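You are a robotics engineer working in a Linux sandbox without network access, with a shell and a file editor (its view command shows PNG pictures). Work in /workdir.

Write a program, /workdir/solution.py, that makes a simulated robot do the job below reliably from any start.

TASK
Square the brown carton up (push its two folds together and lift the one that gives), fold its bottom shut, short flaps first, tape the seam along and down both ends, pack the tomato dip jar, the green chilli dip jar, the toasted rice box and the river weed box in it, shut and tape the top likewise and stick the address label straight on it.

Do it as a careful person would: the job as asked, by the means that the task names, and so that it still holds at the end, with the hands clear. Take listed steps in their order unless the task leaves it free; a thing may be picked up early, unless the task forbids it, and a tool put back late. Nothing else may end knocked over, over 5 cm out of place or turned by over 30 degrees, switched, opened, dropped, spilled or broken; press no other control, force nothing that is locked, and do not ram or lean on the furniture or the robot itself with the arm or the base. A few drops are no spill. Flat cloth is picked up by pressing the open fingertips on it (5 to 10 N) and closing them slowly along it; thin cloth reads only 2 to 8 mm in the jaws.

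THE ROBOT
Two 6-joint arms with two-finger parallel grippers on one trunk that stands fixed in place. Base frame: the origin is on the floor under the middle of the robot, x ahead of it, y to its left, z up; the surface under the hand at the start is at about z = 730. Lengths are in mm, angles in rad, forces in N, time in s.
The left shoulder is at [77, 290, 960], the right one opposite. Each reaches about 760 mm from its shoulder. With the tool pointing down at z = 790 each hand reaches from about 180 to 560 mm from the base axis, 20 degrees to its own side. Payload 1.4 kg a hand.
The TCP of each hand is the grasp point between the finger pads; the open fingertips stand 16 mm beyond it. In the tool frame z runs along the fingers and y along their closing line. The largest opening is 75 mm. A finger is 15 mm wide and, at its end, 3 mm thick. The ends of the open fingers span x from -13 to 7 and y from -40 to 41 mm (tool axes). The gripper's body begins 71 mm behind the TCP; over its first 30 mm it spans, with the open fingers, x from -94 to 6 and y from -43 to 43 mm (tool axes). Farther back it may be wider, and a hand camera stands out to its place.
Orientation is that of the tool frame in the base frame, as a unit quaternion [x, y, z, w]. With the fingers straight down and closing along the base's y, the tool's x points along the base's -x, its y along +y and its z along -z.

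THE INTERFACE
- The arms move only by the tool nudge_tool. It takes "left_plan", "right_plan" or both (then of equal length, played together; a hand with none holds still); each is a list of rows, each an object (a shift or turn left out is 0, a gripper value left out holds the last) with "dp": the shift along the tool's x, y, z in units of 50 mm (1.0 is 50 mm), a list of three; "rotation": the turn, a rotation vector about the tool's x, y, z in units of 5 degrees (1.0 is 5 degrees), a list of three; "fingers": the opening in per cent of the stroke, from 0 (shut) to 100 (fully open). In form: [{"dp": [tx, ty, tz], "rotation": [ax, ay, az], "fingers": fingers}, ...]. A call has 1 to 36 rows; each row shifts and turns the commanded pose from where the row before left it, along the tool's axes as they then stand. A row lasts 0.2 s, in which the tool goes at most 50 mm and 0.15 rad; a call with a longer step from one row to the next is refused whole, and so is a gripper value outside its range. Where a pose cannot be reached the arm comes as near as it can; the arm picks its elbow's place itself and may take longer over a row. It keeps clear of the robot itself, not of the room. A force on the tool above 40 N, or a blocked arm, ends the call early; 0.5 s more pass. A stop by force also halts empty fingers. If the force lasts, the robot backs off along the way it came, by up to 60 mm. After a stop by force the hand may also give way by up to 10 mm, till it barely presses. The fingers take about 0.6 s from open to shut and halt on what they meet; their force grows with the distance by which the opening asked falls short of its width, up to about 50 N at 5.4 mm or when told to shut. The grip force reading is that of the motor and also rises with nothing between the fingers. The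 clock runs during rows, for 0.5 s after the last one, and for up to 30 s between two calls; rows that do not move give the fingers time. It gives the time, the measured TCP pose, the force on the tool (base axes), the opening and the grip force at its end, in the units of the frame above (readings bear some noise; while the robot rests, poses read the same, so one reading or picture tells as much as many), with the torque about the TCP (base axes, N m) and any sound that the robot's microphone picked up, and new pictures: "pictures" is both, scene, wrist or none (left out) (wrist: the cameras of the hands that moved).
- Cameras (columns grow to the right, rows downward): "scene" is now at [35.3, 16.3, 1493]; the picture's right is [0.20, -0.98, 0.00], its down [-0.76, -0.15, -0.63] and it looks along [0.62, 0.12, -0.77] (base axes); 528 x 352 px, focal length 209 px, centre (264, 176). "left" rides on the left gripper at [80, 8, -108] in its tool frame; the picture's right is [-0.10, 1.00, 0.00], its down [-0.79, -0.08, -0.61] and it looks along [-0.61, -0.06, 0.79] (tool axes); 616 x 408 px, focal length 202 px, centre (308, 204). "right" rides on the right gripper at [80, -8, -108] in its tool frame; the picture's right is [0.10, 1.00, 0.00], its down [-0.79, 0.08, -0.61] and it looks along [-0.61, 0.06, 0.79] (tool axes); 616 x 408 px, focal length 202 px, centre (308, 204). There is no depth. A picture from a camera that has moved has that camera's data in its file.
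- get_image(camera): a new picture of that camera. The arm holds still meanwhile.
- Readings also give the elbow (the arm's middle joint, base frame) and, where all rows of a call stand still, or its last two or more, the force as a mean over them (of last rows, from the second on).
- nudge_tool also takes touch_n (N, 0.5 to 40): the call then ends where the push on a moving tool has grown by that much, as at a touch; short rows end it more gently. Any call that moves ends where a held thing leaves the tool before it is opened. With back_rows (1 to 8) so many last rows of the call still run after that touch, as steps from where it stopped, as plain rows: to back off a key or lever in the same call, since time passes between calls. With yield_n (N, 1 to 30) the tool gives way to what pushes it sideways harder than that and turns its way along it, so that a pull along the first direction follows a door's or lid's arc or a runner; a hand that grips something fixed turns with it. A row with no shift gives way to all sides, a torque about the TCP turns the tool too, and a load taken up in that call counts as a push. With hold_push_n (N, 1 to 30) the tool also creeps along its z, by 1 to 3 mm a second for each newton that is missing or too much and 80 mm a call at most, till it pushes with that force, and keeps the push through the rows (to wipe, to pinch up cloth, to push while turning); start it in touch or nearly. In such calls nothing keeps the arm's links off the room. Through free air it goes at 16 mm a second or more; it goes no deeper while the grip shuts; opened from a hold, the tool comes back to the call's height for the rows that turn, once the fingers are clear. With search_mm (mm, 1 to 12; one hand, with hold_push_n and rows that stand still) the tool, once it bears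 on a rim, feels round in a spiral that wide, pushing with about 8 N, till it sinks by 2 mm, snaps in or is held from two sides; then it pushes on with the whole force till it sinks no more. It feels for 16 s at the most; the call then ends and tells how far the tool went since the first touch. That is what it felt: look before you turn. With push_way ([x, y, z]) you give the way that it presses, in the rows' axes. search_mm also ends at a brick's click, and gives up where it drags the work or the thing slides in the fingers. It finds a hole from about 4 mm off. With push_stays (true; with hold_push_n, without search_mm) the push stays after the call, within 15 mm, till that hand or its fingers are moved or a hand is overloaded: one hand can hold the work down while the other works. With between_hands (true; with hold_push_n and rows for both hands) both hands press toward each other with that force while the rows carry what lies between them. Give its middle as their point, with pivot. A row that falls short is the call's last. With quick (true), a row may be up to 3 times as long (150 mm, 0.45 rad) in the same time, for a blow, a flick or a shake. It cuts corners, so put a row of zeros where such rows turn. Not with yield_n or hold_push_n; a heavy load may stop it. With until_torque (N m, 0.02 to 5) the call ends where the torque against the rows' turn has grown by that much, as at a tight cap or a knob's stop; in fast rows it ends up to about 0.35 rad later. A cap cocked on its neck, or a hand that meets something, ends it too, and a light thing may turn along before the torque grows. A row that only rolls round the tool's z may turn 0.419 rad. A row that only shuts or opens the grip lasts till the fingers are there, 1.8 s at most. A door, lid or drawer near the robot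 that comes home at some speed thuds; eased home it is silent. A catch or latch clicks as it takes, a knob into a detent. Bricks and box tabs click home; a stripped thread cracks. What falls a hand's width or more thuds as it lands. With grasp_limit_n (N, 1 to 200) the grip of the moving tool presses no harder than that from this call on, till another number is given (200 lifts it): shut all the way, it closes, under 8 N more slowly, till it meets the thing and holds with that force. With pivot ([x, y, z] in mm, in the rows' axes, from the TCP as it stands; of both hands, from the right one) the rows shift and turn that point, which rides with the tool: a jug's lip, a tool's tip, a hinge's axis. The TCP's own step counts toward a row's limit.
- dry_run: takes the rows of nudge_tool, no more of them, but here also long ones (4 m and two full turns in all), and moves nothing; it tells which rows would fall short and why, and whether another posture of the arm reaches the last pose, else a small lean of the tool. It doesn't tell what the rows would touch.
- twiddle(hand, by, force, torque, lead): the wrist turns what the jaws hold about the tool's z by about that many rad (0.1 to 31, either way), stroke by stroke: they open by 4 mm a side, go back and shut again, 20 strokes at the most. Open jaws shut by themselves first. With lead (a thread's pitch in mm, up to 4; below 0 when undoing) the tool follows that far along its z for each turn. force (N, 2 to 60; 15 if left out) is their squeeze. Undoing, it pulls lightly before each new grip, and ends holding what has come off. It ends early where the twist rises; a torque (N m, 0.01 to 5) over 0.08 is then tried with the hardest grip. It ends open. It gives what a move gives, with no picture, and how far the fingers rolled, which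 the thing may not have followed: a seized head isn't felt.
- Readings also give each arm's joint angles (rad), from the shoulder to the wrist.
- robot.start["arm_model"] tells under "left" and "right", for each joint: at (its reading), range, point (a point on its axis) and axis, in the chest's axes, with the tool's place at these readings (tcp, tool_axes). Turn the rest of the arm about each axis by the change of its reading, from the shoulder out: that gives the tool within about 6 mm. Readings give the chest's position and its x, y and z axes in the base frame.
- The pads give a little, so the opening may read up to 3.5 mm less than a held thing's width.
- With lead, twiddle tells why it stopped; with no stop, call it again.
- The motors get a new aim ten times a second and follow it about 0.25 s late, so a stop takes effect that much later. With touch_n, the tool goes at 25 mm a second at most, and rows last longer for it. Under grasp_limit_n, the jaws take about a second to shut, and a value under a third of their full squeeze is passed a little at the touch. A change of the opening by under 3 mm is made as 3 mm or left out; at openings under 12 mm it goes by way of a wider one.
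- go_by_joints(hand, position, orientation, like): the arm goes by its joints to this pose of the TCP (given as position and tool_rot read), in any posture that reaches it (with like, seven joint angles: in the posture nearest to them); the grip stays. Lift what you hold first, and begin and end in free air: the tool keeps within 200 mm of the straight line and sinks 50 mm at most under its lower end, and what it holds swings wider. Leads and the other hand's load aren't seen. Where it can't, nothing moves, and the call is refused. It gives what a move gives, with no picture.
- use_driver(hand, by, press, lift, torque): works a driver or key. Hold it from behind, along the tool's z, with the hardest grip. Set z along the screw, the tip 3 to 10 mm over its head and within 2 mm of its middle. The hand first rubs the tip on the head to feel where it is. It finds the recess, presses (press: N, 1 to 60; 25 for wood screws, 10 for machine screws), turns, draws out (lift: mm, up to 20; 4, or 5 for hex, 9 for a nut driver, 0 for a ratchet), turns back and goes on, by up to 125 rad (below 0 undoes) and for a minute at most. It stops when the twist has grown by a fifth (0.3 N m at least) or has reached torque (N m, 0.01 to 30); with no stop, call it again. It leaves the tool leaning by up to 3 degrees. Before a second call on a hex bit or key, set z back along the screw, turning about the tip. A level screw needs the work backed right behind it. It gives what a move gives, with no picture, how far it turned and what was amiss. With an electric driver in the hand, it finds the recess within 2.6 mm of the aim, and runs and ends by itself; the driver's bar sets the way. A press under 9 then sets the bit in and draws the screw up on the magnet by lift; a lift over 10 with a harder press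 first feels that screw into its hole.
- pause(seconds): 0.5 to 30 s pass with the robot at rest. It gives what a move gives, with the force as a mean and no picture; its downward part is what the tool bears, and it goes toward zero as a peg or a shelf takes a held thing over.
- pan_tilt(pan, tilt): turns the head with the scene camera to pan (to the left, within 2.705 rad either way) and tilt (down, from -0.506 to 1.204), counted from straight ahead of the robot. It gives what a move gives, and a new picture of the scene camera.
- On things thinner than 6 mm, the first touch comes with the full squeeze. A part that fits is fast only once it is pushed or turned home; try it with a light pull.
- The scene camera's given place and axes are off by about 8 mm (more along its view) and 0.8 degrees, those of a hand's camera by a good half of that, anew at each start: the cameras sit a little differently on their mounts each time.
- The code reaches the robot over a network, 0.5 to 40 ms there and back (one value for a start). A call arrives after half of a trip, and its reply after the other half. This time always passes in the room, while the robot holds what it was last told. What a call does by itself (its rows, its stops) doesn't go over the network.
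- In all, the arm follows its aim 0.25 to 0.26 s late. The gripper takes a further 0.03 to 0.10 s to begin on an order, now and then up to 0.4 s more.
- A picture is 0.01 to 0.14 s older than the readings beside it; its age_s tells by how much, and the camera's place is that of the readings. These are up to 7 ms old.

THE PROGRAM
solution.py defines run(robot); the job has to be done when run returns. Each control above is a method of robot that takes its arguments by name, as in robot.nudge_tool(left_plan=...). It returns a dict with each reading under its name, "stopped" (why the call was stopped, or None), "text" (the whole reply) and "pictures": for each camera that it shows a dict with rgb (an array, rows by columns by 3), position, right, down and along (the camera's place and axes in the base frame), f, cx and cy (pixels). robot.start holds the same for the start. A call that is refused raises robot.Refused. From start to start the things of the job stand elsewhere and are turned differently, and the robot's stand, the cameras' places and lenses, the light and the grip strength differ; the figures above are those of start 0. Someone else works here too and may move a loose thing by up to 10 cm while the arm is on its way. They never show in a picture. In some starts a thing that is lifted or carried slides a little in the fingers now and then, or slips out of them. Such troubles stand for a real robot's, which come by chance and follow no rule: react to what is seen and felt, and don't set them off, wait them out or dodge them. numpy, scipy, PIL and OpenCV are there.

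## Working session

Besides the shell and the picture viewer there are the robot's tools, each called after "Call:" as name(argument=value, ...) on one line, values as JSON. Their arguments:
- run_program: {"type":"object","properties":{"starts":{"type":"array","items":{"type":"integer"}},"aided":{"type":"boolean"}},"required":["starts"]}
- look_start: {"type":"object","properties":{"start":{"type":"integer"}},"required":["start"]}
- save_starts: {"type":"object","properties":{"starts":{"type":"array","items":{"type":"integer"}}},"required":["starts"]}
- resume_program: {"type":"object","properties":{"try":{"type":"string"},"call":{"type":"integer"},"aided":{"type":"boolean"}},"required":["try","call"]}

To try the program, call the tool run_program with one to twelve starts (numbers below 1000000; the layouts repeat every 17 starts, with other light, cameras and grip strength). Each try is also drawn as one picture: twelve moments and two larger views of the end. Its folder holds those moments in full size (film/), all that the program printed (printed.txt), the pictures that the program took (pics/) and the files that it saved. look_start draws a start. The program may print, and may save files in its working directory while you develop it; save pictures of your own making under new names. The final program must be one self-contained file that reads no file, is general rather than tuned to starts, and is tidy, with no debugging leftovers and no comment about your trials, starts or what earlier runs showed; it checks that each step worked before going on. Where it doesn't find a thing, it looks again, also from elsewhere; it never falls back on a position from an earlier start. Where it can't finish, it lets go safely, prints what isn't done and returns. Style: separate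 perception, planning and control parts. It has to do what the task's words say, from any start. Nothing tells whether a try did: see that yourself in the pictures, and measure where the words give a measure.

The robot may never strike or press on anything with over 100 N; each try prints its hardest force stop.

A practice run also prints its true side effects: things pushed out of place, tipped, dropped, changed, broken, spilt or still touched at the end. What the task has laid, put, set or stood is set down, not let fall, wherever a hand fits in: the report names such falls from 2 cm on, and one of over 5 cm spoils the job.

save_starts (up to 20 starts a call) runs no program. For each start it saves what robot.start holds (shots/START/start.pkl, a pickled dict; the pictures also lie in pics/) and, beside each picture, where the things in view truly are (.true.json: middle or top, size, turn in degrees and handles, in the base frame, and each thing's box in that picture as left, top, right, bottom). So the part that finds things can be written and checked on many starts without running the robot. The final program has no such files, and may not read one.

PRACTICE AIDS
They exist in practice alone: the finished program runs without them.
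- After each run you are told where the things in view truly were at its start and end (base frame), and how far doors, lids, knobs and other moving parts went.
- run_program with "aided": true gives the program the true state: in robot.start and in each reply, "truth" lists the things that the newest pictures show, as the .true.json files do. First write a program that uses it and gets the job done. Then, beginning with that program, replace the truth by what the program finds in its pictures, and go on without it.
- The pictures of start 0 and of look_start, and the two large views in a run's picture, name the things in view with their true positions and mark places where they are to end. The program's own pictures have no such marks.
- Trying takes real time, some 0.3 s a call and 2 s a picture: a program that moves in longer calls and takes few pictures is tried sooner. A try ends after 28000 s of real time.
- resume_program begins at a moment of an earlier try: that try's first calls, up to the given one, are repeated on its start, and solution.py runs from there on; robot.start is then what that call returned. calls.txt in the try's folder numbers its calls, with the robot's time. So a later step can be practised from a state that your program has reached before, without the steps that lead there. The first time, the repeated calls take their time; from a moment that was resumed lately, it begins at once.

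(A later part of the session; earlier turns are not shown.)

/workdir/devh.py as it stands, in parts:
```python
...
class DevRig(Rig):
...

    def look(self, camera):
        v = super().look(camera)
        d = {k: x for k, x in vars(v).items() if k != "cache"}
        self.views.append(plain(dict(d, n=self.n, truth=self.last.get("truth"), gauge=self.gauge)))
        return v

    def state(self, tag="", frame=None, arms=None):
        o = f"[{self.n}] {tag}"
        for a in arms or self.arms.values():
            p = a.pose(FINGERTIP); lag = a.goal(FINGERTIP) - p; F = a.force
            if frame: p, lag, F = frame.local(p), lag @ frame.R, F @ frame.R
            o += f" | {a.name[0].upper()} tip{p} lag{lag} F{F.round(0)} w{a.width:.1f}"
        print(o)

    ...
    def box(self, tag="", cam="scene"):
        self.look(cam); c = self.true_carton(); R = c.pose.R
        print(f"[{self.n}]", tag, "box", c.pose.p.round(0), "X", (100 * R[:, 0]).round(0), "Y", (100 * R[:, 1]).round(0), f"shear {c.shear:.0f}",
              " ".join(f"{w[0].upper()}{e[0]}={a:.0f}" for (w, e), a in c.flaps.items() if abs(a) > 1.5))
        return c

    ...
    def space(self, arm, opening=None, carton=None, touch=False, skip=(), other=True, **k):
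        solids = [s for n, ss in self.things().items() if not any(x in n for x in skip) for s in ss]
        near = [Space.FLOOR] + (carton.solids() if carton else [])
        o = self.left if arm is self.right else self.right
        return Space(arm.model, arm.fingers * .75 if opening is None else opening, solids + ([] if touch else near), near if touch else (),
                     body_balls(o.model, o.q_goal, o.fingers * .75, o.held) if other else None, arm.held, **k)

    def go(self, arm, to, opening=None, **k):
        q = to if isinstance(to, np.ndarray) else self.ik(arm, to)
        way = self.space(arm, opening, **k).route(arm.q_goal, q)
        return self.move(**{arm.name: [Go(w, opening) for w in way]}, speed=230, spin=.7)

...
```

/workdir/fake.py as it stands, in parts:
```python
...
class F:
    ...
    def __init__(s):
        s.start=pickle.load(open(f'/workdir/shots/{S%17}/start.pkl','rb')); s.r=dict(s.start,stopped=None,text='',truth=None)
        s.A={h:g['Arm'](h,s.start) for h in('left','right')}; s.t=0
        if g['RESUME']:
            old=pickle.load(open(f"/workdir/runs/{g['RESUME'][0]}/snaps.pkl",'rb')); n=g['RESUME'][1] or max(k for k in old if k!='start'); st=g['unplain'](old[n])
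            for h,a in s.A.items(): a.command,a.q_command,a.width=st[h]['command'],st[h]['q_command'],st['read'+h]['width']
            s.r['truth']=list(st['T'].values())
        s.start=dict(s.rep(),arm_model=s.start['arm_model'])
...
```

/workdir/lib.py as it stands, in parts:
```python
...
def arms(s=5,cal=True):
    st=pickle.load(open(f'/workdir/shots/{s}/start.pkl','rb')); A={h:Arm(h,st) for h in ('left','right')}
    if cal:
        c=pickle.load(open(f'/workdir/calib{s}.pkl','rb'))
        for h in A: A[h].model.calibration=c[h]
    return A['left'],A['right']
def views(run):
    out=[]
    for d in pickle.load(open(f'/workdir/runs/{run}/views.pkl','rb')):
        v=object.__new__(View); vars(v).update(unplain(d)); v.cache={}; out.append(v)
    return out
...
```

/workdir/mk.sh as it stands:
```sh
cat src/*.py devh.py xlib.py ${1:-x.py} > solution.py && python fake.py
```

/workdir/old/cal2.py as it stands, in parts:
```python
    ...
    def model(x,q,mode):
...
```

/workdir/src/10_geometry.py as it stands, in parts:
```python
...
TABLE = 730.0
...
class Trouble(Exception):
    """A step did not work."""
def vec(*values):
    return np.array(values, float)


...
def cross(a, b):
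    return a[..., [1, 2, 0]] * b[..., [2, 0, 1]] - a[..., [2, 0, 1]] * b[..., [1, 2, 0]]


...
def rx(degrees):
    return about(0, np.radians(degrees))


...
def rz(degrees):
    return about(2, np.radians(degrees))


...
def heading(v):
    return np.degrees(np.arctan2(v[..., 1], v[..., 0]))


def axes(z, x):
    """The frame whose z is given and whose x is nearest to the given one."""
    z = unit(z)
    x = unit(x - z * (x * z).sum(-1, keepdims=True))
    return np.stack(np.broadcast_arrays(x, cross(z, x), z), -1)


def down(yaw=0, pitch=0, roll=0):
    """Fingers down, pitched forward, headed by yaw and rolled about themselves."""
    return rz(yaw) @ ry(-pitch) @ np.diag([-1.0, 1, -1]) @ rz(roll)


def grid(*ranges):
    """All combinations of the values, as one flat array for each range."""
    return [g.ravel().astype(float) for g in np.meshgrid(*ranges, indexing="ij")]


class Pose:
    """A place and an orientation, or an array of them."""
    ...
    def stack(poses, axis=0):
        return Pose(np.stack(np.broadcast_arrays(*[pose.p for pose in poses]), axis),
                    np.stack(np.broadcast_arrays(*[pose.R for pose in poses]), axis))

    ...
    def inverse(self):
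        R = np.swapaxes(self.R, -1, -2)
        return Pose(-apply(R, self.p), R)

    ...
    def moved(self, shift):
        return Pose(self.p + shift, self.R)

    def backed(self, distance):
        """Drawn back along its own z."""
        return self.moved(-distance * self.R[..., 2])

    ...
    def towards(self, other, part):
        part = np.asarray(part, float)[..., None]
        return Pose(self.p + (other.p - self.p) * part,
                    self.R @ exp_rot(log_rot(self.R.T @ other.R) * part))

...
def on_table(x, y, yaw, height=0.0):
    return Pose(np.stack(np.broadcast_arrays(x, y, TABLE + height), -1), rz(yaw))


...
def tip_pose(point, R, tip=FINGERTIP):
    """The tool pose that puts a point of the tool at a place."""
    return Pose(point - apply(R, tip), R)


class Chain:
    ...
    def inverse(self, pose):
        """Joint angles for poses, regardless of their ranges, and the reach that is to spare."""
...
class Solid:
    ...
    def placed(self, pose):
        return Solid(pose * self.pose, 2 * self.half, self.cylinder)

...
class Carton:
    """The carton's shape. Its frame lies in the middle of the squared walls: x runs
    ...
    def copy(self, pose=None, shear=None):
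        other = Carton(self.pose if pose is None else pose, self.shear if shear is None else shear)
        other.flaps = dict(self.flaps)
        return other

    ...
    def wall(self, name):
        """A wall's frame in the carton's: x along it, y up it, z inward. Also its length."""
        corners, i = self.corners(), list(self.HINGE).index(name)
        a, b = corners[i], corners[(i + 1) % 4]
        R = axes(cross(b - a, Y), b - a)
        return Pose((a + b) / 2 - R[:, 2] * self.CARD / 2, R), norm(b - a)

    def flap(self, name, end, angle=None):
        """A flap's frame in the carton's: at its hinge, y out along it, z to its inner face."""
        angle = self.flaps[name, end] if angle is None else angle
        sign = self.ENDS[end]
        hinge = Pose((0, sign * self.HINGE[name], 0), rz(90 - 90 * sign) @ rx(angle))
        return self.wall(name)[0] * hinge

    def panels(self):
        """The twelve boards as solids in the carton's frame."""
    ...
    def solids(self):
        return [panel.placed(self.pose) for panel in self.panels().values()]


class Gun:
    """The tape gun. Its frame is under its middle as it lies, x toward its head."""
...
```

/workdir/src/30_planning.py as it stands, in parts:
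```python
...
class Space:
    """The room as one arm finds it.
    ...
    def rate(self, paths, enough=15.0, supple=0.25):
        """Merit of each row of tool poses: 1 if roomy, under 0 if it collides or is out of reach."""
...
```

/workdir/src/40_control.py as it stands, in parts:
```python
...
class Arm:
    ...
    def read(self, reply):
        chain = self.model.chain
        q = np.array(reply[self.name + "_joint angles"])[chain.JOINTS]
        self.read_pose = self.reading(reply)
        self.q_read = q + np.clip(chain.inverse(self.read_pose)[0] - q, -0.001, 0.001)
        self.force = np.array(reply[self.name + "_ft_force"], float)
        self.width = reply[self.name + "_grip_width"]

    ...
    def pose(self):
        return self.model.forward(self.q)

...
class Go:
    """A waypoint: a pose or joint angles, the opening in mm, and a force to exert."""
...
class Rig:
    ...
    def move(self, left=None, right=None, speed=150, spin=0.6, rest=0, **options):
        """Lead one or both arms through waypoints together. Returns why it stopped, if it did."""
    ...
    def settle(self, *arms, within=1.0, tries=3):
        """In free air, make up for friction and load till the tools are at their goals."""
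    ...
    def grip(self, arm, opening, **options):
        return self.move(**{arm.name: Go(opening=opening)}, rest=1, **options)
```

```bash
cd /workdir; cat > /tmp/t2.py <<'E'
exec(open('lib.py').read())
L,R=arms(5,False)
gun=[s.placed(on_table(550,-437,0)) for s in Gun.SOLIDS]
def trial(arm,wall,end,start,goals,bend=0):
    c=Carton(start); half=c.wall(wall)[1]/2
    u,a,f,d=grid(np.linspace(-half+22,half-22,5),range(-80,81,10),(0,180),(14,25))
    G=c.flap(wall,end,bend)*Pose(np.stack([u,75-d,0*u],-1),rz(a)@axes(-Y,X)@rz(f))
    G0=c.flap(wall,end)*Pose(np.stack([u,75-d,0*u],-1),rz(a)@axes(-Y,X)@rz(f))
    c.flaps[wall,end]=bend
    sp=Space(arm.model,26,[Space.FLOOR]+gun+c.solids()); P=c.pose*G
    m=sp.rate(Pose.stack([P.backed(50),P],1),enough=8)
    k=m>0; G=G0[k];P=P[k];m=m[k]
    if not k.any(): return [0]*len(goals)
    m=np.minimum(m,Space(arm.model,30,[Space.FLOOR]+gun).rate(Pose.stack([P.backed(50),P,P.moved(70*Z)],1),enough=25))
    out=[]
    for g in goals:
        q,mm=arm.model.inverse(Pose.stack([(g*G).backed(50),g*G],1))
        out.append(max(0,np.minimum(m,mm.min(1)/.25).max()))
    return out
sh=lambda vs:''.join('.123456789#'[int(v*10+.3)] for v in vs)
heads=range(-180,180,30)
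goals=[Pose((470,-180,TABLE+123),rz(h)@rx(-90)) for h in heads]
print(list(heads))
for x,y,yaw in [(470,-180,yaw) for yaw in range(-180,180,30)]:
    print(x,y,f'{yaw:4d}',' | '.join(arm.name[0].upper()+w[0]+' '+sh(trial(arm,w,'bottom',on_table(x,y,yaw,78.5),goals)) for arm in (L,R) for w in ('left','back','right')))
print('bent')
for x,y,yaw in [(x,-130,yaw) for x in (440,500) for yaw in (-75,-90,-105)]:
    print(x,y,f'{yaw:4d}',' | '.join(arm.name[0].upper()+str(bend)+' '+sh(trial(arm,'back','bottom',on_table(x,y,yaw,78.5),goals,bend)) for arm in (L,R) for bend in (-20,-35)))
print('yawing by a top flap')
goals=[on_table(470,-180,h,78.5) for h in heads]
for x,y,yaw in [(440,-130,yaw) for yaw in (-75,-90,-105)]:
    print(x,y,f'{yaw:4d}',' | '.join(arm.name[0].upper()+w[0]+' '+sh(trial(arm,w,'top',on_table(x,y,yaw,78.5),goals)) for arm in (L,R) for w in ('left','right')))
E
python /tmp/t2.py
```

```text
[-180, -150, -120, -90, -60, -30, 0, 30, 60, 90, 120, 150]
470 -180 -180 Ll ............ | Lb ............ | Lr ............ | Rl ............ | Rb 144.......14 | Rr 4.......6611
470 -180 -150 Ll ............ | Lb ....366..... | Lr ............ | Rl ............ | Rb 11........11 | Rr 9.......9999
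470 -180 -120 Ll ............ | Lb ...1111..... | Lr ............ | Rl ......199999 | Rb ............ | Rr ............
470 -180  -90 Ll ............ | Lb ............ | Lr ............ | Rl ............ | Rb ............ | Rr ............
470 -180  -60 Ll ............ | Lb ............ | Lr ............ | Rl ............ | Rb ............ | Rr ............
470 -180  -30 Ll ............ | Lb ............ | Lr ............ | Rl ............ | Rb ............ | Rr 9.......9999
470 -180    0 Ll ............ | Lb ............ | Lr ............ | Rl .......99999 | Rb .....12222.. | Rr ............
470 -180   30 Ll ............ | Lb ............ | Lr ............ | Rl .......44466 | Rb .....44343.. | Rr ............
470 -180   60 Ll ............ | Lb ............ | Lr ............ | Rl ............ | Rb ............ | Rr ............
470 -180   90 Ll ............ | Lb ............ | Lr ............ | Rl ............ | Rb ............ | Rr ............
470 -180  120 Ll ............ | Lb .........999 | Lr ............ | Rl ............ | Rb ............ | Rr ............
470 -180  150 Ll ............ | Lb .........998 | Lr .......999.. | Rl ............ | Rb ............ | Rr ............
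bent
440 -130  -75 L-20 ....777..... | L-35 ....999..... | R-20 ..2..4...5.2 | R-35 ..8..9...725
440 -130  -90 L-20 ....133..... | L-35 ....477..... | R-20 .....7...71. | R-35 1.3..7...942
440 -130 -105 L-20 ............ | L-35 ...5555..... | R-20 6....3...966 | R-35 76...3...989
500 -130  -75 L-20 ...3999..... | L-35 ...4999..... | R-20 ..4..7...514 | R-35 118..9111755
500 -130  -90 L-20 ...2688..... | L-35 ...6999..... | R-20 .....7...71. | R-35 4.7..8...954
500 -130 -105 L-20 ...4777..... | L-35 ...9999..... | R-20 72...3...989 | R-35 993..3...999
yawing by a top flap
440 -130  -75 Ll ............ | Lr ............ | Rl ............ | Rr ............
440 -130  -90 Ll ............ | Lr ............ | Rl ............ | Rr ............
440 -130 -105 Ll ............ | Lr ............ | Rl ............ | Rr ............
```

```bash
cd /workdir; cat > x.py <<'E'
RESUME=('019_start5',52)
def main(b):
    L,R=b.left,b.right
    c=b.box()
    b.go(R,Pose((250,-480,950),down()),carton=c)
    u,a,f,bend=grid(np.linspace(-40,40,5),range(-70,71,10),(0,180),(-20,-28,-35))
    H=Pose(np.stack([u,53+0*u,0*u],-1),rz(a)@axes(-Y,X)@rz(f))
    G0=c.flap('back','bottom')*H; Gb=c.flap('back','bottom',bend)*H
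    goal=Pose((460,-190,TABLE+123),rz(0)@rx(-90))
    Pin=c.pose*Pose(G0.p,Gb.R); Pb=c.pose*Gb
    m=b.space(L,70,carton=c).rate(Pose.stack([Pin.backed(55),Pin.backed(25),Pin],1),enough=8)
    m=np.minimum(m,b.space(L,26).rate(Pose.stack([Pb,Pb.moved(40*Z)]+[(goal*G0).moved(40*Z),(goal*G0).backed(60),goal*G0],1)))
    i=int(np.argmax(m+bend/100-np.abs(u)/300-np.abs(a)/500)); print(u[i],a[i],f[i],bend[i],m[i]); H=H[i]; Pin=Pin[i]; Pb=Pb[i]; bend=bend[i]
    b.go(L,Pin.backed(55),70,carton=c); b.settle(L); b.state('pre')
    b.move(left=Pin,speed=80); b.box('at')
    b.move(left=Go(Pb.moved(8*Z),30),speed=60)
    b.grip(L,0); b.state('grip'); b.box('gripped')
    way=[]
    for t in np.linspace(0,1,7)[1:]:
        P=c.pose.towards(goal,t); low=min(P(vec(x,123,z))[2] for x in (-105,105) for z in (-78,78))
        way.append(P.moved((TABLE+min(35,t*120)-low)*Z)*c.flap('back','bottom',bend*max(0,1-3*t))*H)
    b.move(left=way[:2]); b.box('1/3'); b.move(left=way[2:4]); b.box('2/3'); b.move(left=way[4:]); b.box('above'); b.state()
    G=c.flap('back','bottom')*H
    b.move(left=goal*G,speed=50); b.settle(L); b.box('down'); b.state()
    b.grip(L,30); b.box('open'); b.move(left=(goal*G).backed(70),speed=80); b.box('off')
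E
./mk.sh; python fake.py 5 v | head -3
```

```text
ok
calls 73
[53]  box [ 429. -107.  809.] X [ 13. -99.  -1.] Y [99. 13.  1.] shear 87 
0.0 50.0 180.0 -35.0 0.40766209464401015
[56] pre | L tip[ 305.  -101.   898.8] lag[0.1 0.4 0.1] F[ 1. -1. -0.] w70.0 | R tip[ 250.8 -481.1  938.1] lag[-0.8  1.1 -4.1] F[-0.  1. -0.] w0.0
```

Call:
resume_program(try="019_start5", call=52, aided=true)

```text
start 5: the program ran to its end; ended at 102 s after 26 calls; force stops 0; side effects: none; picture: runs/029_start5/film.png
truly, at the start (base frame, mm): brown carton middle [442.0, -131.0, 732.0], turned -83.0 degrees; tomato dip jar middle [474.0, 133.0, 763.0], turned -75.0 degrees; brown carton inside top [400.0, -136.0, 808.0], turned -83.0 degrees; green chilli dip jar middle [381.0, 132.0, 763.0], turned -157.0 degrees; toasted rice box middle [627.0, 25.0, 750.0], turned 73.0 degrees; river weed box middle [582.0, 121.0, 747.0], turned -123.0 degrees; address label middle [736.0, 132.0, 805.0], turned -97.0 degrees; brown carton left bottom flap middle [356.0, -112.0, 738.0], turned to 0.0 degrees (shut 90.0, open 0.0); brown carton front bottom flap middle [356.0, -142.0, 732.0], turned to 0.0 degrees (shut 90.0, open 0.0); brown carton left wall middle [438.0, -101.0, 738.0], turned to 2.0 degrees (shut 90.0, open 0.0); brown carton back bottom flap middle [376.0, -291.0, 741.0], turned to 0.0 degrees (shut 90.0, open 0.0); black die middle [516.0, 440.0, 742.0], turned -90.0 degrees; brass die middle [516.0, 360.0, 742.0], turned -90.0 degrees; brown carton back wall middle [461.0, -280.0, 741.0], turned to 178.0 degrees (shut 90.0, open 0.0); brown carton left top flap middle [520.0, -91.0, 738.0], turned to 0.0 degrees (shut 90.0, open 0.0); brown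 carton front top flap middle [528.0, -120.0, 732.0], turned to 0.0 degrees (shut 90.0, open 0.0)
truly, at the end (base frame, mm): brown carton middle [449.0, -265.0, 854.0], turned 0.0 degrees; tomato dip jar middle [474.0, 133.0, 763.0], turned -75.0 degrees; brown carton inside top [449.0, -188.0, 896.0], turned 0.0 degrees; green chilli dip jar middle [381.0, 132.0, 763.0], turned -157.0 degrees; toasted rice box middle [627.0, 25.0, 750.0], turned 73.0 degrees; river weed box middle [582.0, 121.0, 747.0], turned -123.0 degrees; address label middle [736.0, 132.0, 805.0], turned -97.0 degrees; brown carton back bottom flap middle [475.0, -110.0, 940.0], turned to -4.5 degrees (shut 90.0, open 0.0); brown carton left bottom flap middle [355.0, -188.0, 936.0], turned to -0.0 degrees (shut 90.0, open 0.0); brown carton back wall middle [475.0, -113.0, 854.0], turned to 99.8 degrees (shut 90.0, open 0.0); brown carton left wall middle [355.0, -188.0, 854.0], turned to 80.2 degrees (shut 90.0, open 0.0); brown carton front bottom flap middle [449.0, -265.0, 940.0], turned to 0.0 degrees (shut 90.0, open 0.0); brown carton right bottom flap middle [569.0, -190.0, 936.0], turned to -0.0 degrees (shut 90.0, open 0.0); brown carton back top flap middle [475.0, -113.0, 768.0], turned to -1.1 degrees (shut 90.0, open 0.0); brown carton left top flap middle [356.0, -189.0, 772.0], turned to 1.1 degrees (shut 90.0, open 0.0); brown carton front top flap middle [449.0, -264.0, 768.0], turned to 1.5 degrees (shut 90.0, open 0.0)
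truly, parts that move: brown carton left bottom flap turns from 90 (shut) to 0 (open) degrees: 0 at the start, 0 to 0 on the way, -0 at the end; brown carton front bottom flap turns from 90 (shut) to 0 (open) degrees: 0 at the start, 0 to 0 on the way, 0 at the end; brown carton left wall turns from 90 (shut) to 0 (open) degrees: 2 at the start, 2 to 87.2 on the way, 80.2 at the end; brown carton back bottom flap turns from 90 (shut) to 0 (open) degrees: 0 at the start, -20 to 0 on the way, -4.5 at the end; brown carton back wall turns from 90 (shut) to 0 (open) degrees: 178 at the start, 92.8 to 178 on the way, 99.8 at the end; brown carton left top flap turns from 90 (shut) to 0 (open) degrees: 0 at the start, 0 to 1.1 on the way, 1.1 at the end; brown carton front top flap turns from 90 (shut) to 0 (open) degrees: 0 at the start, 0 to 1.5 on the way, 1.5 at the end; brown carton right wall turns from 90 (shut) to 0 (open) degrees: 87.2 at the start, 80.2 to 87.2 on the way, 80.2 at the end
[53]  box [ 429. -107.  809.] X [ 13. -99.  -0.] Y [99. 13. -0.] shear 87 
0.0 50.0 180.0 -28.0 0.3401801654666272
[58] pre | L tip[ 303.6 -100.9  896.6] lag[-0.   0.3  0.4] F[-1.  0. -0.] w70.0 | R tip[ 250.8 -479.2  937.2] lag[-0.8 -0.8 -3.2] F[ 1. -1. -0.] w0.0
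[60] at box [ 429. -107.  809.] X [ 13. -99.  -0.] Y [99. 13. -0.] shear 87 
[62] grip | L tip[ 346.9 -138.9  918.3] lag[-0.8  1.3 -5. ] F[ 0. -1. -0.] w2.8 | R tip[ 250.7 -479.2  937.2] lag[-0.7 -0.8 -3.2] F[ 1. -0. -0.] w0.0
[63] gripped box [ 427. -105.  815.] X [ 11. -99.  -0.] Y [ 99.  11. -10.] shear 85 Bb=-20
[65] 1/3 box [ 449. -119.  910.] X [ 51. -82.  26.] Y [ 84.  41. -37.] shear 84 Bb=-6
[67] 2/3 box [ 444. -146.  920.] X [ 86. -44.  26.] Y [ 45.  41. -79.] shear 83 Bb=-6
[69] above box [ 445. -178.  869.] X [100.  -1.   0.] Y [  1.  15. -99.] shear 83 Bb=-7
[69]  | L tip[ 477.5 -110.3  977.1] lag[ 2.1 -3.1  1.6] F[-3.  4. -3.] w2.6 | R tip[ 250.7 -479.   937.2] lag[-0.7 -1.  -3.2] F[ 1. -1.  0.] w0.0
[74] down box [ 445. -191.  854.] X [100.  -0.  -0.] Y [  -0.   -0. -100.] shear 80 
[74]  | L tip[ 482.  -115.3  953.9] lag[ -2.5   1.9 -10.2] F[ 1. -2.  7.] w2.8 | R tip[ 250.7 -479.2  937.1] lag[-0.7 -0.8 -3.1] F[ 0.  0. -1.] w0.0
[76] open box [ 445. -191.  854.] X [100.  -0.  -0.] Y [  -0.   -0. -100.] shear 80 Bb=-4
[78] off box [ 445. -190.  854.] X [100.   0.  -0.] Y [  -0.   -0. -100.] shear 80 Bb=-4
calls 78
```

```bash
cd /workdir
cat > x.py <<'E'
RESUME=('029_start5',74)
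def main(b):
    L,R=b.left,b.right
    c=b.box()
    for wall,Rm,tip,last in (('left',down(0,15),vec(-13,0,16),125),('right',down(0,8),vec(7,0,16),125)):
        at=lambda a,off=0:tip_pose(c.pose(c.flap(wall,'bottom',a)((0,58,-2-off))),Rm,tip)
        b.go(R,at(0,25),0,carton=c); b.settle(R)
        for angs in ((0,15,30),(45,60),(75,90),(105,last)):
            b.move(right=[at(a) for a in angs],speed=70); b.state(angs[-1]); b.box()
        b.move(right=[at(a) for a in (105,90,75)]+[at(75).moved(110*Z)],speed=70); c=b.box('free')
E
./mk.sh; python fake.py 5 v | head -3
```

```text
Traceback (most recent call last):
  File "solution.py", line 1162, in run
    try: main(b)
         ~~~~^^^
  File "solution.py", line 1215, in main
    b.move(right=[at(a) for a in angs],speed=70); b.state(angs[-1]); b.box()
    ~~~~~~^^^^^^^^^^^^^^^^^^^^^^^^^^^^^^^^^^^^^^
  File "solution.py", line 907, in move
    count = max(self.rows_needed(arm, steps[arm][-1], leg, speed / 5, spin / 5)
  File "solution.py", line 907, in <genexpr>
    count = max(self.rows_needed(arm, steps[arm][-1], leg, speed / 5, spin / 5)
                ~~~~~~~~~~~~~~~~^^^^^^^^^^^^^^^^^^^^^^^^^^^^^^^^^^^^^^^^^^^^^^^
  File "solution.py", line 938, in rows_needed
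    joints = self.joints_along(arm, q, leg, parts)
  File "solution.py", line 932, in joints_along
    raise Trouble(f"the {arm.name} hand cannot reach a place")
Trouble: the right hand cannot reach a place
calls 91

   !! ik right [ 583.7 -249.6  960.6] -0.52 [0.1, 1.11, 0.24, 1.66, 1.59, 0.1]
calls 91
[75]  box [ 464. -150.  850.] X [ 94. -33.   6.] Y [ 21.  46. -86.] shear 80 
[78] 30 | L tip[ 476.5 -110.7  921.7] lag[ 3.1 -2.7 22. ] F[ 1. -1. -0.] w2.8 | R tip[ 367.  -176.3  923.4] lag[-0.2 -0.  -0.4] F[-0.  1. -0.] w0.0
[79]  box [ 464. -150.  850.] X [ 94. -33.   6.] Y [ 21.  46. -86.] shear 80 
```

```bash
cd /workdir; python - <<'E'
s=open('fake.py').read()
s=s.replace("s.r['truth']=list(st['T'].values())","s.r['truth']=min(pickle.load(open(f\"/workdir/runs/{g['RESUME'][0]}/views.pkl\",'rb')),key=lambda v:abs(v['n']-n-.4)+1000*(v['name']!='scene'))['truth']")
open('fake.py','w').write(s)
E
./mk.sh
```

```text
Traceback (most recent call last):
  File "solution.py", line 1162, in run
    try: main(b)
         ~~~~^^^
  File "solution.py", line 1215, in main
    b.move(right=[at(a) for a in angs],speed=70); b.state(angs[-1]); b.box()
    ~~~~~~^^^^^^^^^^^^^^^^^^^^^^^^^^^^^^^^^^^^^^
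  File "solution.py", line 907, in move
    count = max(self.rows_needed(arm, steps[arm][-1], leg, speed / 5, spin / 5)
  File "solution.py", line 907, in <genexpr>
    count = max(self.rows_needed(arm, steps[arm][-1], leg, speed / 5, spin / 5)
                ~~~~~~~~~~~~~~~~^^^^^^^^^^^^^^^^^^^^^^^^^^^^^^^^^^^^^^^^^^^^^^^
  File "solution.py", line 938, in rows_needed
    joints = self.joints_along(arm, q, leg, parts)
  File "solution.py", line 932, in joints_along
    raise Trouble(f"the {arm.name} hand cannot reach a place")
Trouble: the right hand cannot reach a place
calls 91

   !! ik right [ 595.6 -196.5  973.3] -0.82 [0.2, 1.1, 0.24, 1.66, 1.6, 0.2]
calls 91
```

```bash
cd /workdir; python - <<'E'
exec(open('lib.py').read())
L,R=arms(5,False)
ps=np.arange(-60,121,2.)
print('     ',*[f'{r:^10d}' for r in range(200,701,50)])
for z in (750,800,850,900,950,1000,1050):
    row=[]
    for r in range(200,701,50):
        q,m=R.model.inverse(tip_pose(vec(60+r,-300,z),down(0,ps)))
        ok=ps[m>.1]; row.append(f'{ok.min():4.0f}..{ok.max():<4.0f}' if len(ok) else ' '*10)
    print(f'{z:5d}',*row)
print(np.degrees(R.model.chain.low),np.degrees(R.model.chain.high))
E
```

```text
         200        250        300        350        400        450        500        550        600        650        700    
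  750  -54..-2    -44..10    -34..20    -26..32    -16..44     -6..60      6..74     16..80     28..86     38..94     52..112 
  800  -48..2     -38..14    -30..24    -22..34    -14..44     -4..58      6..78     18..82     28..88     40..96     52..106 
  850  -40..10    -32..20    -24..30    -16..38     -8..48     -2..60     10..82     20..86     30..92     42..98     54..108 
  900  -28..20    -22..28    -16..36    -10..44     -2..54      4..64     14..82     24..92     34..96     44..102    56..110 
  950  -12..36    -10..40     -6..46     -2..52      4..60     10..70     18..86     28..96     38..100    48..106    60..114 
 1000    4..52      2..52      4..56      8..62     12..68     18..78     24..92     34..102    44..106    54..110    64..118 
 1050   18..66     16..66     14..68     16..72     20..76     24..86     32..102    40..108    50..112    60..116    70..120 
[-148.  -88.    2.  -88.    2. -118.] [173.  118.  146.1  88.  178.  118. ]
```

```bash
cd /workdir
cat >> xlib.py <<'E'

def shift_by_flap(b,c,goal,end,walls=('front','back','left','right')):
    best=(-9,)
    for arm in (b.left,b.right):
        for wall in walls:
            if abs(c.flaps[wall,end])>15: continue
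            u,a,f=grid((-30,0,30),range(-60,61,15),(0,180))
            G=c.flap(wall,end)*Pose(np.stack([u,50+0*u,0*u],-1),rz(a)@axes(-Y,X)@rz(f))
            P=c.pose*G
            m=b.space(arm,40,carton=c,other=False).rate(Pose.stack([P.backed(55),P],1),enough=8)
            m=np.minimum(m,b.space(arm,40,other=False).rate(Pose.stack([c.pose.towards(goal,t)*G for t in (0,.5,1)]+[(goal*G).backed(55)],1)))
            s=m-np.abs(u)/300-np.abs(a)/500; i=int(np.argmax(s))
            if s[i]>best[0]: best=(s[i],arm,wall,G[i],u[i],a[i])
    s,arm,wall,G,u,a=best; print(arm.name,wall,u,a,round(s,2)); h=arm.name; P=c.pose*G
    b.go(arm,P.backed(55),40,carton=c); b.settle(arm); b.move(**{h:P},speed=80); b.grip(arm,0)
    b.move(**{h:[c.pose.towards(goal,t).moved(25*Z)*G for t in (0,.33,.66,1)]+[(goal*G).moved(3*Z)]},speed=100); b.settle(arm,within=3,tries=1)
    b.grip(arm,40); b.move(**{h:(goal*G).backed(65)},speed=90)

def fold_short(b,c,end,steps=((0,15,30),(45,60),(75,90),(105,125)),lean=28,back=12,rho=58):
    L,R=b.left,b.right; up=c.pose.R[:,1]*Carton.ENDS[end]; tip=vec(-13,0,16); ways={}
    for arm in (L,R):
        wall=max(('left','right'),key=lambda w:c.pose(c.wall(w)[0].p)[1]*(1 if arm is L else -1))
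        inward=c.pose.R@c.wall(wall)[0].R[:,2]; fwd=cross(inward,Z); fwd*=np.sign(fwd[0])
        Rm=axes(-Z+np.tan(np.radians(lean))*inward+np.tan(np.radians(back))*fwd,-inward)
        ways[arm]=lambda a,off=0,wall=wall,Rm=Rm:tip_pose(c.pose(c.flap(wall,end,a)((0,rho,-2-off))),Rm,tip)
    for arm,at in ways.items(): b.go(arm,at(0,22),0,carton=c)
    b.settle(L,R)
    for angs in steps:
        b.move(**{arm.name:[at(a) for a in angs] for arm,at in ways.items()},speed=70); b.state(angs[-1]); b.box()
    b.move(**{arm.name:[at(a) for a in (105,90,75)]+[at(75).backed(110)] for arm,at in ways.items()},speed=70); return b.box('free')
E
cat > x.py <<'E'
RESUME=('029_start5',78)
def main(b):
    L,R=b.left,b.right
    c=b.box()
    goal=Pose((430,-130,TABLE+123),rz(-90)@rx(-90))
    shift_by_flap(b,c,goal,'bottom')
    b.go(L,Pose((250,380,1000),down(0,20)),carton=c.copy(goal))
    c=b.box('moved')
    if np.abs(c.pose.R[0,0])>.7: c=c.copy(goal)
    fold_short(b,c,'bottom')
E
./mk.sh; python fake.py 5 v | head -3
```

```text
ok
calls 102
[79]  box [ 445. -190.  854.] X [100.   0.  -0.] Y [  -0.   -0. -100.] shear 80 Bb=-4
right left 0.0 30.0 0.94
[88] moved box [ 445. -190.  854.] X [100.   0.  -0.] Y [  -0.   -0. -100.] shear 80 Bb=-4
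```

Call:
resume_program(try="029_start5", call=78, aided=true)

```text
start 5: the program ran to its end; ended at 130 s after 24 calls; force stops 0; side effects: carton left bottom is still touched; picture: runs/030_start5/film.png
truly, at the start (base frame, mm): brown carton middle [442.0, -131.0, 732.0], turned -83.0 degrees; tomato dip jar middle [474.0, 133.0, 763.0], turned -75.0 degrees; brown carton inside top [400.0, -136.0, 808.0], turned -83.0 degrees; green chilli dip jar middle [381.0, 132.0, 763.0], turned -157.0 degrees; toasted rice box middle [627.0, 25.0, 750.0], turned 73.0 degrees; river weed box middle [582.0, 121.0, 747.0], turned -123.0 degrees; address label middle [736.0, 132.0, 805.0], turned -97.0 degrees; brown carton left bottom flap middle [356.0, -112.0, 738.0], turned to 0.0 degrees (shut 90.0, open 0.0); brown carton front bottom flap middle [356.0, -142.0, 732.0], turned to 0.0 degrees (shut 90.0, open 0.0); brown carton left wall middle [438.0, -101.0, 738.0], turned to 2.0 degrees (shut 90.0, open 0.0); brown carton back bottom flap middle [376.0, -291.0, 741.0], turned to 0.0 degrees (shut 90.0, open 0.0); black die middle [516.0, 440.0, 742.0], turned -90.0 degrees; brass die middle [516.0, 360.0, 742.0], turned -90.0 degrees; brown carton back wall middle [461.0, -280.0, 741.0], turned to 178.0 degrees (shut 90.0, open 0.0); brown carton left top flap middle [520.0, -91.0, 738.0], turned to 0.0 degrees (shut 90.0, open 0.0); brown carton front top flap middle [528.0, -120.0, 732.0], turned to 0.0 degrees (shut 90.0, open 0.0)
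truly, at the end (base frame, mm): brown carton middle [530.0, -294.0, 922.0], turned 4.0 degrees; tomato dip jar middle [474.0, 133.0, 763.0], turned -75.0 degrees; brown carton inside top [518.0, -214.0, 953.0], turned 4.0 degrees; green chilli dip jar middle [381.0, 132.0, 763.0], turned -157.0 degrees; toasted rice box middle [627.0, 25.0, 750.0], turned 73.0 degrees; river weed box middle [582.0, 121.0, 747.0], turned -123.0 degrees; address label middle [736.0, 132.0, 805.0], turned -97.0 degrees; brown carton left bottom flap middle [426.0, -218.0, 977.0], turned to 0.2 degrees (shut 90.0, open 0.0); brown carton front bottom flap middle [514.0, -292.0, 1006.0], turned to -11.9 degrees (shut 90.0, open 0.0); brown carton left wall middle [441.0, -227.0, 897.0], turned to 73.7 degrees (shut 90.0, open 0.0); brown carton back bottom flap middle [546.0, -129.0, 993.0], turned to -9.6 degrees (shut 90.0, open 0.0); brown carton left top flap middle [458.0, -237.0, 816.0], turned to 1.4 degrees (shut 90.0, open 0.0); brown carton back wall middle [563.0, -145.0, 910.0], turned to 106.3 degrees (shut 90.0, open 0.0); brown carton front top flap middle [546.0, -305.0, 837.0], turned to 0.0 degrees (shut 90.0, open 0.0); brown carton right bottom flap middle [636.0, -202.0, 1015.0], turned to -0.0 degrees (shut 90.0, open 0.0); brown carton right wall middle [651.0, -212.0, 935.0], turned to 73.7 degrees (shut 90.0, open 0.0)
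truly, parts that move: brown carton left bottom flap turns from 90 (shut) to 0 (open) degrees: 0 at the start, -10.3 to 24.2 on the way, 0.2 at the end; brown carton front bottom flap turns from 90 (shut) to 0 (open) degrees: 0 at the start, -13.2 to 0 on the way, -11.9 at the end; brown carton left wall turns from 90 (shut) to 0 (open) degrees: 2 at the start, 2 to 87.2 on the way, 73.7 at the end; brown carton back bottom flap turns from 90 (shut) to 0 (open) degrees: 0 at the start, -20 to 0 on the way, -9.6 at the end; brown carton back wall turns from 90 (shut) to 0 (open) degrees: 178 at the start, 92.8 to 178 on the way, 106.3 at the end; brown carton left top flap turns from 90 (shut) to 0 (open) degrees: 0 at the start, 0 to 2.3 on the way, 1.4 at the end; brown carton front top flap turns from 90 (shut) to 0 (open) degrees: 0 at the start, 0 to 1.4 on the way, 0 at the end; brown carton right wall turns from 90 (shut) to 0 (open) degrees: 87.2 at the start, 73.7 to 87.2 on the way, 73.7 at the end
[79]  box [ 445. -190.  854.] X [100.   0.  -0.] Y [  -0.   -0. -100.] shear 80 Bb=-4
right left 0.0 30.0 0.94
   >> right hand out of reach, approached as far as the arm can: row 15 (row 15: the arm would meet the other arm; short by 13.0 mm and 0.052 rad)
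   >> right hand out of reach, approached as far as the arm can: row 5 (row 5: the arm would meet the other arm; short by 14.0 mm and 0.017 rad)
   >> right hand out of reach, approached as far as the arm can: row 1 (row 1: the arm would meet the other arm; short by 13.0 mm and 0.017 rad)
   >> right hand out of reach, approached as far as the arm can: row 1 (row 1: the arm would meet the other arm; short by 15.0 mm and 0.122 rad)
[87] moved box [ 434. -113.  854.] X [96. 27. -0.] Y [  -0.    0. -100.] shear 79 Fb=-11 Bb=-10
[93] 30 | L tip[425.  -53.6 947.6] lag[ 1.9 -0.2 -4.7] F[-2.  0. -2.] w0.0 | R tip[ 439.8 -242.2  949.6] lag[-7.3  5.8 -6.7] F[-1. -1.  2.] w2.6
[94]  box [ 552. -198.  864.] X [99.  7.  9.] Y [ 10.  -6. -99.] shear 74 Fb=-11 Bb=-10 Lb=-8
[95] 60 | L tip[422.1 -77.3 929.9] lag[ 0.6  1.9 -7.5] F[-1.  1.  1.] w0.0 | R tip[ 452.1 -216.   942.9] lag[-15.2   1.2 -20.6] F[-1. -2.  7.] w2.6
[96]  box [ 569. -170.  867.] X [98.  8. 19.] Y [ 20.  -5. -98.] shear 74 Fb=-11 Bb=-10 Bt=6 Lb=-5
[97] 90 | L tip[421.3 -86.2 901.8] lag[-0.4  2.3 -8.2] F[ 1. -1. -0.] w0.0 | R tip[ 461.6 -204.   920.4] lag[-23.   -2.2 -26.8] F[-2. -1.  4.] w2.6
[98]  box [ 584. -156.  876.] X [87. 11. 48.] Y [ 49. -10. -86.] shear 74 Fb=-11 Bb=-10 Bt=6 Lb=10
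[99] 125 | L tip[422.2 -77.9 867.4] lag[ 0.6  3.2 -7.4] F[ 2. -1.  1.] w0.0 | R tip[ 470.4 -209.7  889.9] lag[-33.7  -5.7 -29.9] F[-1.  0.  5.] w2.6
[100]  box [ 588. -159.  871.] X [70. 16. 70.] Y [ 71. -13. -69.] shear 74 Fb=-13 Bb=-10 Bt=6 Lb=24 Lt=2
[102] free box [ 521. -220.  912.] X [98.  8. 18.] Y [ 19. -12. -98.] shear 74 Fb=-12 Bb=-10 Bt=6
calls 102
```

```bash
cd /workdir; python - <<'E'
s=open('devh.py').read()
s=s.replace('''    def look(self, camera):
        v = super().look(camera)''','''    def move(self, *a, soft=False, **k):
        stopped = super().move(*a, **k)
        if stopped and not soft: raise Trouble("stopped: " + stopped[:80])
        return stopped

    def park(self, arm, **k):
        self.go(arm, Pose((250, 420, 1000), down(0, 20)) if arm is self.left else Pose((250, -480, 980), down(0, 20)), **k)

    def look(self, camera):
        v = super().look(camera)''')
open('devh.py','w').write(s)
E
cat > x.py <<'E'
RESUME=('029_start5',78)
def main(b):
    L,R=b.left,b.right
    c=b.box(); b.park(L,carton=c)
    goal=Pose((430,-130,TABLE+123),rz(-90)@rx(-90))
    shift_by_flap(b,c,goal,'bottom')
    c=b.box('moved')
    if np.abs(c.pose.R[0,0])>.7: c=c.copy(goal)
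    fold_short(b,c,'bottom')
E
./mk.sh
```

```text
ok
calls 102
```

Call:
resume_program(try="029_start5", call=78, aided=true)

```text
start 5: the program ran to its end; ended at 125 s after 14 calls; force stops 0; side effects: none; picture: runs/031_start5/film.png
truly, at the start (base frame, mm): brown carton middle [442.0, -131.0, 732.0], turned -83.0 degrees; tomato dip jar middle [474.0, 133.0, 763.0], turned -75.0 degrees; brown carton inside top [400.0, -136.0, 808.0], turned -83.0 degrees; green chilli dip jar middle [381.0, 132.0, 763.0], turned -157.0 degrees; toasted rice box middle [627.0, 25.0, 750.0], turned 73.0 degrees; river weed box middle [582.0, 121.0, 747.0], turned -123.0 degrees; address label middle [736.0, 132.0, 805.0], turned -97.0 degrees; brown carton left bottom flap middle [356.0, -112.0, 738.0], turned to 0.0 degrees (shut 90.0, open 0.0); brown carton front bottom flap middle [356.0, -142.0, 732.0], turned to 0.0 degrees (shut 90.0, open 0.0); brown carton left wall middle [438.0, -101.0, 738.0], turned to 2.0 degrees (shut 90.0, open 0.0); brown carton back bottom flap middle [376.0, -291.0, 741.0], turned to 0.0 degrees (shut 90.0, open 0.0); black die middle [516.0, 440.0, 742.0], turned -90.0 degrees; brass die middle [516.0, 360.0, 742.0], turned -90.0 degrees; brown carton back wall middle [461.0, -280.0, 741.0], turned to 178.0 degrees (shut 90.0, open 0.0); brown carton left top flap middle [520.0, -91.0, 738.0], turned to 0.0 degrees (shut 90.0, open 0.0); brown carton front top flap middle [528.0, -120.0, 732.0], turned to 0.0 degrees (shut 90.0, open 0.0)
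truly, at the end (base frame, mm): brown carton middle [359.0, -126.0, 854.0], turned -90.0 degrees; tomato dip jar middle [474.0, 133.0, 763.0], turned -75.0 degrees; brown carton inside top [436.0, -126.0, 896.0], turned -90.0 degrees; green chilli dip jar middle [381.0, 132.0, 763.0], turned -157.0 degrees; toasted rice box middle [627.0, 25.0, 750.0], turned 73.0 degrees; river weed box middle [582.0, 121.0, 747.0], turned -123.0 degrees; address label middle [736.0, 132.0, 805.0], turned -97.0 degrees; brown carton left bottom flap middle [435.0, -32.0, 936.0], turned to 0.2 degrees (shut 90.0, open 0.0); brown carton front bottom flap middle [359.0, -126.0, 940.0], turned to 0.0 degrees (shut 90.0, open 0.0); brown carton left wall middle [435.0, -31.0, 854.0], turned to 80.2 degrees (shut 90.0, open 0.0); brown carton back bottom flap middle [514.0, -151.0, 940.0], turned to -4.5 degrees (shut 90.0, open 0.0); brown carton back wall middle [511.0, -151.0, 854.0], turned to 99.8 degrees (shut 90.0, open 0.0); brown carton left top flap middle [435.0, -32.0, 772.0], turned to 1.1 degrees (shut 90.0, open 0.0); brown carton right bottom flap middle [435.0, -245.0, 936.0], turned to -0.0 degrees (shut 90.0, open 0.0); brown carton front top flap middle [360.0, -126.0, 768.0], turned to 1.2 degrees (shut 90.0, open 0.0); brown carton right wall middle [435.0, -245.0, 854.0], turned to 80.2 degrees (shut 90.0, open 0.0)
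truly, parts that move: brown carton left bottom flap turns from 90 (shut) to 0 (open) degrees: 0 at the start, -0.4 to 0.2 on the way, 0.2 at the end; brown carton front bottom flap turns from 90 (shut) to 0 (open) degrees: 0 at the start, 0 to 0 on the way, 0 at the end; brown carton left wall turns from 90 (shut) to 0 (open) degrees: 2 at the start, 2 to 80.3 on the way, 80.2 at the end; brown carton back bottom flap turns from 90 (shut) to 0 (open) degrees: 0 at the start, -4.5 to 0 on the way, -4.5 at the end; brown carton back wall turns from 90 (shut) to 0 (open) degrees: 178 at the start, 99.7 to 178 on the way, 99.8 at the end; brown carton left top flap turns from 90 (shut) to 0 (open) degrees: 0 at the start, 0 to 1.1 on the way, 1.1 at the end; brown carton front top flap turns from 90 (shut) to 0 (open) degrees: 0 at the start, 0 to 1.5 on the way, 1.2 at the end; brown carton right bottom flap turns from 90 (shut) to 0 (open) degrees: -0 at the start, -0 to -0 on the way, -0 at the end
[79]  box [ 445. -190.  854.] X [100.   0.  -0.] Y [  -0.   -0. -100.] shear 80 Bb=-4
right left 0.0 30.0 0.94
[91] moved box [ 431. -128.  854.] X [   1. -100.   -0.] Y [   0.    0. -100.] shear 80 Bb=-4
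   >> left hand out of reach, approached as far as the arm can: row 13 (row 13: the arm would meet the other arm; short by 20.0 mm and 0.052 rad)
Traceback (most recent call last):
  File "solution.py", line 1170, in run
    try: main(b)
         ~~~~^^^
  File "solution.py", line 1253, in main
    fold_short(b,c,'bottom')
    ~~~~~~~~~~^^^^^^^^^^^^^^
  File "solution.py", line 1240, in fold_short
    for arm,at in ways.items(): b.go(arm,at(0,22),0,carton=c)
                                ~~~~^^^^^^^^^^^^^^^^^^^^^^^^^
  File "solution.py", line 1153, in go
    return self.move(**{arm.name: [Go(w, opening) for w in way]}, speed=230, spin=.7)
           ~~~~~~~~~^^^^^^^^^^^^^^^^^^^^^^^^^^^^^^^^^^^^^^^^^^^^^^^^^^^^^^^^^^^^^^^^^
  File "solution.py", line 1069, in move
    if stopped and not soft: raise Trouble("stopped: " + stopped[:80])
                             ^^^^^^^^^^^^^^^^^^^^^^^^^^^^^^^^^^^^^^^^^
<run_path>.Trouble: stopped: out of reach
calls 92
```

```bash
cd /workdir; sed -i 's/    for arm,at in ways.items(): b.go(arm,at(0,22),0,carton=c)/    for arm in (R,L): b.go(arm,ways[arm](0,22),0,carton=c)/' xlib.py
cat > x.py <<'E'
RESUME=('031_start5',91)
def main(b):
    c=b.box('moved')
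    fold_short(b,c,'bottom')
E
./mk.sh
```

```text
ok
calls 106
```

Call:
resume_program(try="031_start5", call=91, aided=true)

```text
start 5: the program ran to its end; ended at 140 s after 16 calls; force stops 0; side effects: none; picture: runs/032_start5/film.png
truly, at the start (base frame, mm): brown carton middle [442.0, -131.0, 732.0], turned -83.0 degrees; tomato dip jar middle [474.0, 133.0, 763.0], turned -75.0 degrees; brown carton inside top [400.0, -136.0, 808.0], turned -83.0 degrees; green chilli dip jar middle [381.0, 132.0, 763.0], turned -157.0 degrees; toasted rice box middle [627.0, 25.0, 750.0], turned 73.0 degrees; river weed box middle [582.0, 121.0, 747.0], turned -123.0 degrees; address label middle [736.0, 132.0, 805.0], turned -97.0 degrees; brown carton left bottom flap middle [356.0, -112.0, 738.0], turned to 0.0 degrees (shut 90.0, open 0.0); brown carton front bottom flap middle [356.0, -142.0, 732.0], turned to 0.0 degrees (shut 90.0, open 0.0); brown carton left wall middle [438.0, -101.0, 738.0], turned to 2.0 degrees (shut 90.0, open 0.0); brown carton back bottom flap middle [376.0, -291.0, 741.0], turned to 0.0 degrees (shut 90.0, open 0.0); black die middle [516.0, 440.0, 742.0], turned -90.0 degrees; brass die middle [516.0, 360.0, 742.0], turned -90.0 degrees; brown carton back wall middle [461.0, -280.0, 741.0], turned to 178.0 degrees (shut 90.0, open 0.0); brown carton left top flap middle [520.0, -91.0, 738.0], turned to 0.0 degrees (shut 90.0, open 0.0); brown carton front top flap middle [528.0, -120.0, 732.0], turned to 0.0 degrees (shut 90.0, open 0.0)
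truly, at the end (base frame, mm): brown carton middle [346.0, -124.0, 854.0], turned -44.0 degrees; tomato dip jar middle [474.0, 133.0, 763.0], turned -75.0 degrees; brown carton inside top [400.0, -69.0, 896.0], turned -44.0 degrees; green chilli dip jar middle [381.0, 132.0, 763.0], turned -157.0 degrees; toasted rice box middle [627.0, 25.0, 750.0], turned 73.0 degrees; river weed box middle [582.0, 121.0, 747.0], turned -123.0 degrees; address label middle [736.0, 132.0, 805.0], turned -97.0 degrees; brown carton left bottom flap middle [346.0, -37.0, 936.0], turned to 1.3 degrees (shut 90.0, open 0.0); brown carton right bottom flap middle [497.0, -185.0, 936.0], turned to 1.4 degrees (shut 90.0, open 0.0); brown carton back bottom flap middle [500.0, -95.0, 940.0], turned to -6.5 degrees (shut 90.0, open 0.0); brown carton front bottom flap middle [346.0, -125.0, 940.0], turned to -1.3 degrees (shut 90.0, open 0.0); brown carton left wall middle [346.0, -36.0, 854.0], turned to 53.3 degrees (shut 90.0, open 0.0); brown carton right wall middle [497.0, -186.0, 854.0], turned to 53.3 degrees (shut 90.0, open 0.0); brown carton back wall middle [497.0, -98.0, 854.0], turned to 126.7 degrees (shut 90.0, open 0.0); brown carton left top flap middle [346.0, -37.0, 772.0], turned to 1.0 degrees (shut 90.0, open 0.0); brown carton right top flap middle [497.0, -187.0, 772.0], turned to -1.3 degrees (shut 90.0, open 0.0)
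truly, parts that move: brown carton left bottom flap turns from 90 (shut) to 0 (open) degrees: 0 at the start, -0.4 to 12.9 on the way, 1.3 at the end; brown carton front bottom flap turns from 90 (shut) to 0 (open) degrees: 0 at the start, -9.8 to 0 on the way, -1.3 at the end; brown carton left wall turns from 90 (shut) to 0 (open) degrees: 2 at the start, 2 to 80.3 on the way, 53.3 at the end; brown carton back bottom flap turns from 90 (shut) to 0 (open) degrees: 0 at the start, -7.6 to 0 on the way, -6.5 at the end; brown carton back wall turns from 90 (shut) to 0 (open) degrees: 178 at the start, 99.7 to 178 on the way, 126.7 at the end; brown carton left top flap turns from 90 (shut) to 0 (open) degrees: 0 at the start, 0 to 1.1 on the way, 1 at the end; brown carton front top flap turns from 90 (shut) to 0 (open) degrees: 0 at the start, -7.6 to 1.5 on the way, -7.6 at the end; brown carton right bottom flap turns from 90 (shut) to 0 (open) degrees: -0 at the start, -0 to 14 on the way, 1.4 at the end
[92] moved box [ 431. -128.  854.] X [   1. -100.   -0.] Y [   0.    0. -100.] shear 80 Bb=-4
[98] 30 | L tip[430.7 -40.8 951. ] lag[-2.4 -9.1 -7. ] F[0. 3. 2.] w0.0 | R tip[ 436.1 -243.3  950.8] lag[-1.6 11.  -7. ] F[ 0. -2.  1.] w0.0
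[99]  box [ 424. -121.  854.] X [ 11. -99.   0.] Y [   0.   -0. -100.] shear 76 Rb=10 Bb=-4 Lb=11
[100] 60 | L tip[427.7 -62.1 946.3] lag[ -3.   -9.5 -22.9] F[-2.  6.  4.] w0.0 | R tip[ 447.6 -224.2  936.9] lag[ -9.6  13.6 -13.5] F[ 2. -3.  4.] w0.0
[101]  box [417. -90. 854.] X [ 50. -87.  -0.] Y [  -0.   -0. -100.] shear 50 Fb=-7 Rb=14 Bb=-7 Lb=13
[102] 90 | L tip[431.1 -77.5 908.4] lag[ -7.8  -2.6 -13.7] F[-1.  2.  1.] w0.0 | R tip[ 458.2 -210.6  915.4] lag[-18.7   8.7 -20.8] F[ 0. -3.  6.] w0.0
[103]  box [413. -68. 854.] X [ 72. -69.   0.] Y [   0.   -0. -100.] shear 25 Fb=-6 Rb=9 Bb=-8 Lb=8
[104] 125 | L tip[436.8 -86.9 895.7] lag[-12.   16.  -34.6] F[1. 1. 6.] w0.0 | R tip[ 473.7 -199.8  917.3] lag[-35.7 -11.3 -56.3] F[-3. -2. 16.] w0.0
[105]  box [415. -59. 854.] X [ 76. -64.   0.] Y [   1.    1. -100.] shear 18 Fb=-10 Ft=-8 Rb=7 Bb=-7 Lb=11
[107] free box [395. -72. 854.] X [ 72. -69.  -0.] Y [  -0.   -0. -100.] shear 53 Ft=-8 Bb=-6
calls 107
```

```bash
cd /workdir
cat >> xlib.py <<'E'

def fold_one(b,c,arm,wall,end,along,steps=((0,15,30),(45,60),(75,90),(105,120),(135,)),rho=60):
    """along: place on the hinge (flap x)"""
    p,s,r=grid(range(-10,51,6),range(-40,41,8),range(-100,101,20))
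    Rm=rz(heading(c.pose.p-arm.model.chain.base))@rx(s)@down(0,p,r)
    at=lambda a,off,Rm:tip_pose(c.pose(c.flap(wall,end,a)((along,rho,-7-off))),Rm,vec(-3,0,13))
    m=np.ones(len(p))
    for a,off in ((0,20),(30,0),(60,0),(90,0),(115,0),(135,0)):
        k=m>0; c2=c.copy(); c2.flaps[wall,end]=a
        sp=b.space(arm,0); P=c2.panels(); sp.near=[P.pop((wall,end)).placed(c.pose)]; sp.free_balls=16; sp.solids+=[s_.placed(c.pose) for s_ in P.values()]
        m[k]=np.minimum(m[k],sp.rate(at(a,off,Rm[k])[:,None],enough=10,supple=.2))
    i=int(np.argmax(m-np.abs(r)/900)); print('fold',p[i],s[i],r[i],round(m[i],2)); Rm=Rm[i]; h=arm.name
    b.go(arm,at(0,20,Rm),0,carton=c); b.settle(arm)
    for angs in steps:
        b.move(**{h:[at(a,0,Rm) for a in angs]},speed=70); b.state(angs[-1]); b.box()
    b.move(**{h:[at(a,0,Rm) for a in (110,90,75)]+[at(75,0,Rm).backed(110)]},speed=70); return b.box('free')
E
cat > x.py <<'E'
RESUME=('029_start5',74)
def main(b):
    c=b.box('held'); c.pose=c.pose.moved(vec(26,0,0)); c.shear=90
    x=c.flap('left','bottom').R[2,0]
    c=fold_one(b,c,b.right,'left','bottom',45*x)
E
./mk.sh;  python fake.py 5 v | head -3
```

```text
ok
   !! ik right [ 326.2 -150.9  964. ] -0.0 [0.41, -0.58, 2.55, 0.24, 1.43, 0.42]
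calls 89
[75] held box [ 445. -191.  854.] X [100.  -0.  -0.] Y [  -0.   -0. -100.] shear 80 
fold 50.0 24.0 0.0 -0.0
   !! ik right [ 326.2 -150.9  964. ] -0.0 [0.41, -0.58, 2.55, 0.24, 1.43, 0.42]
```

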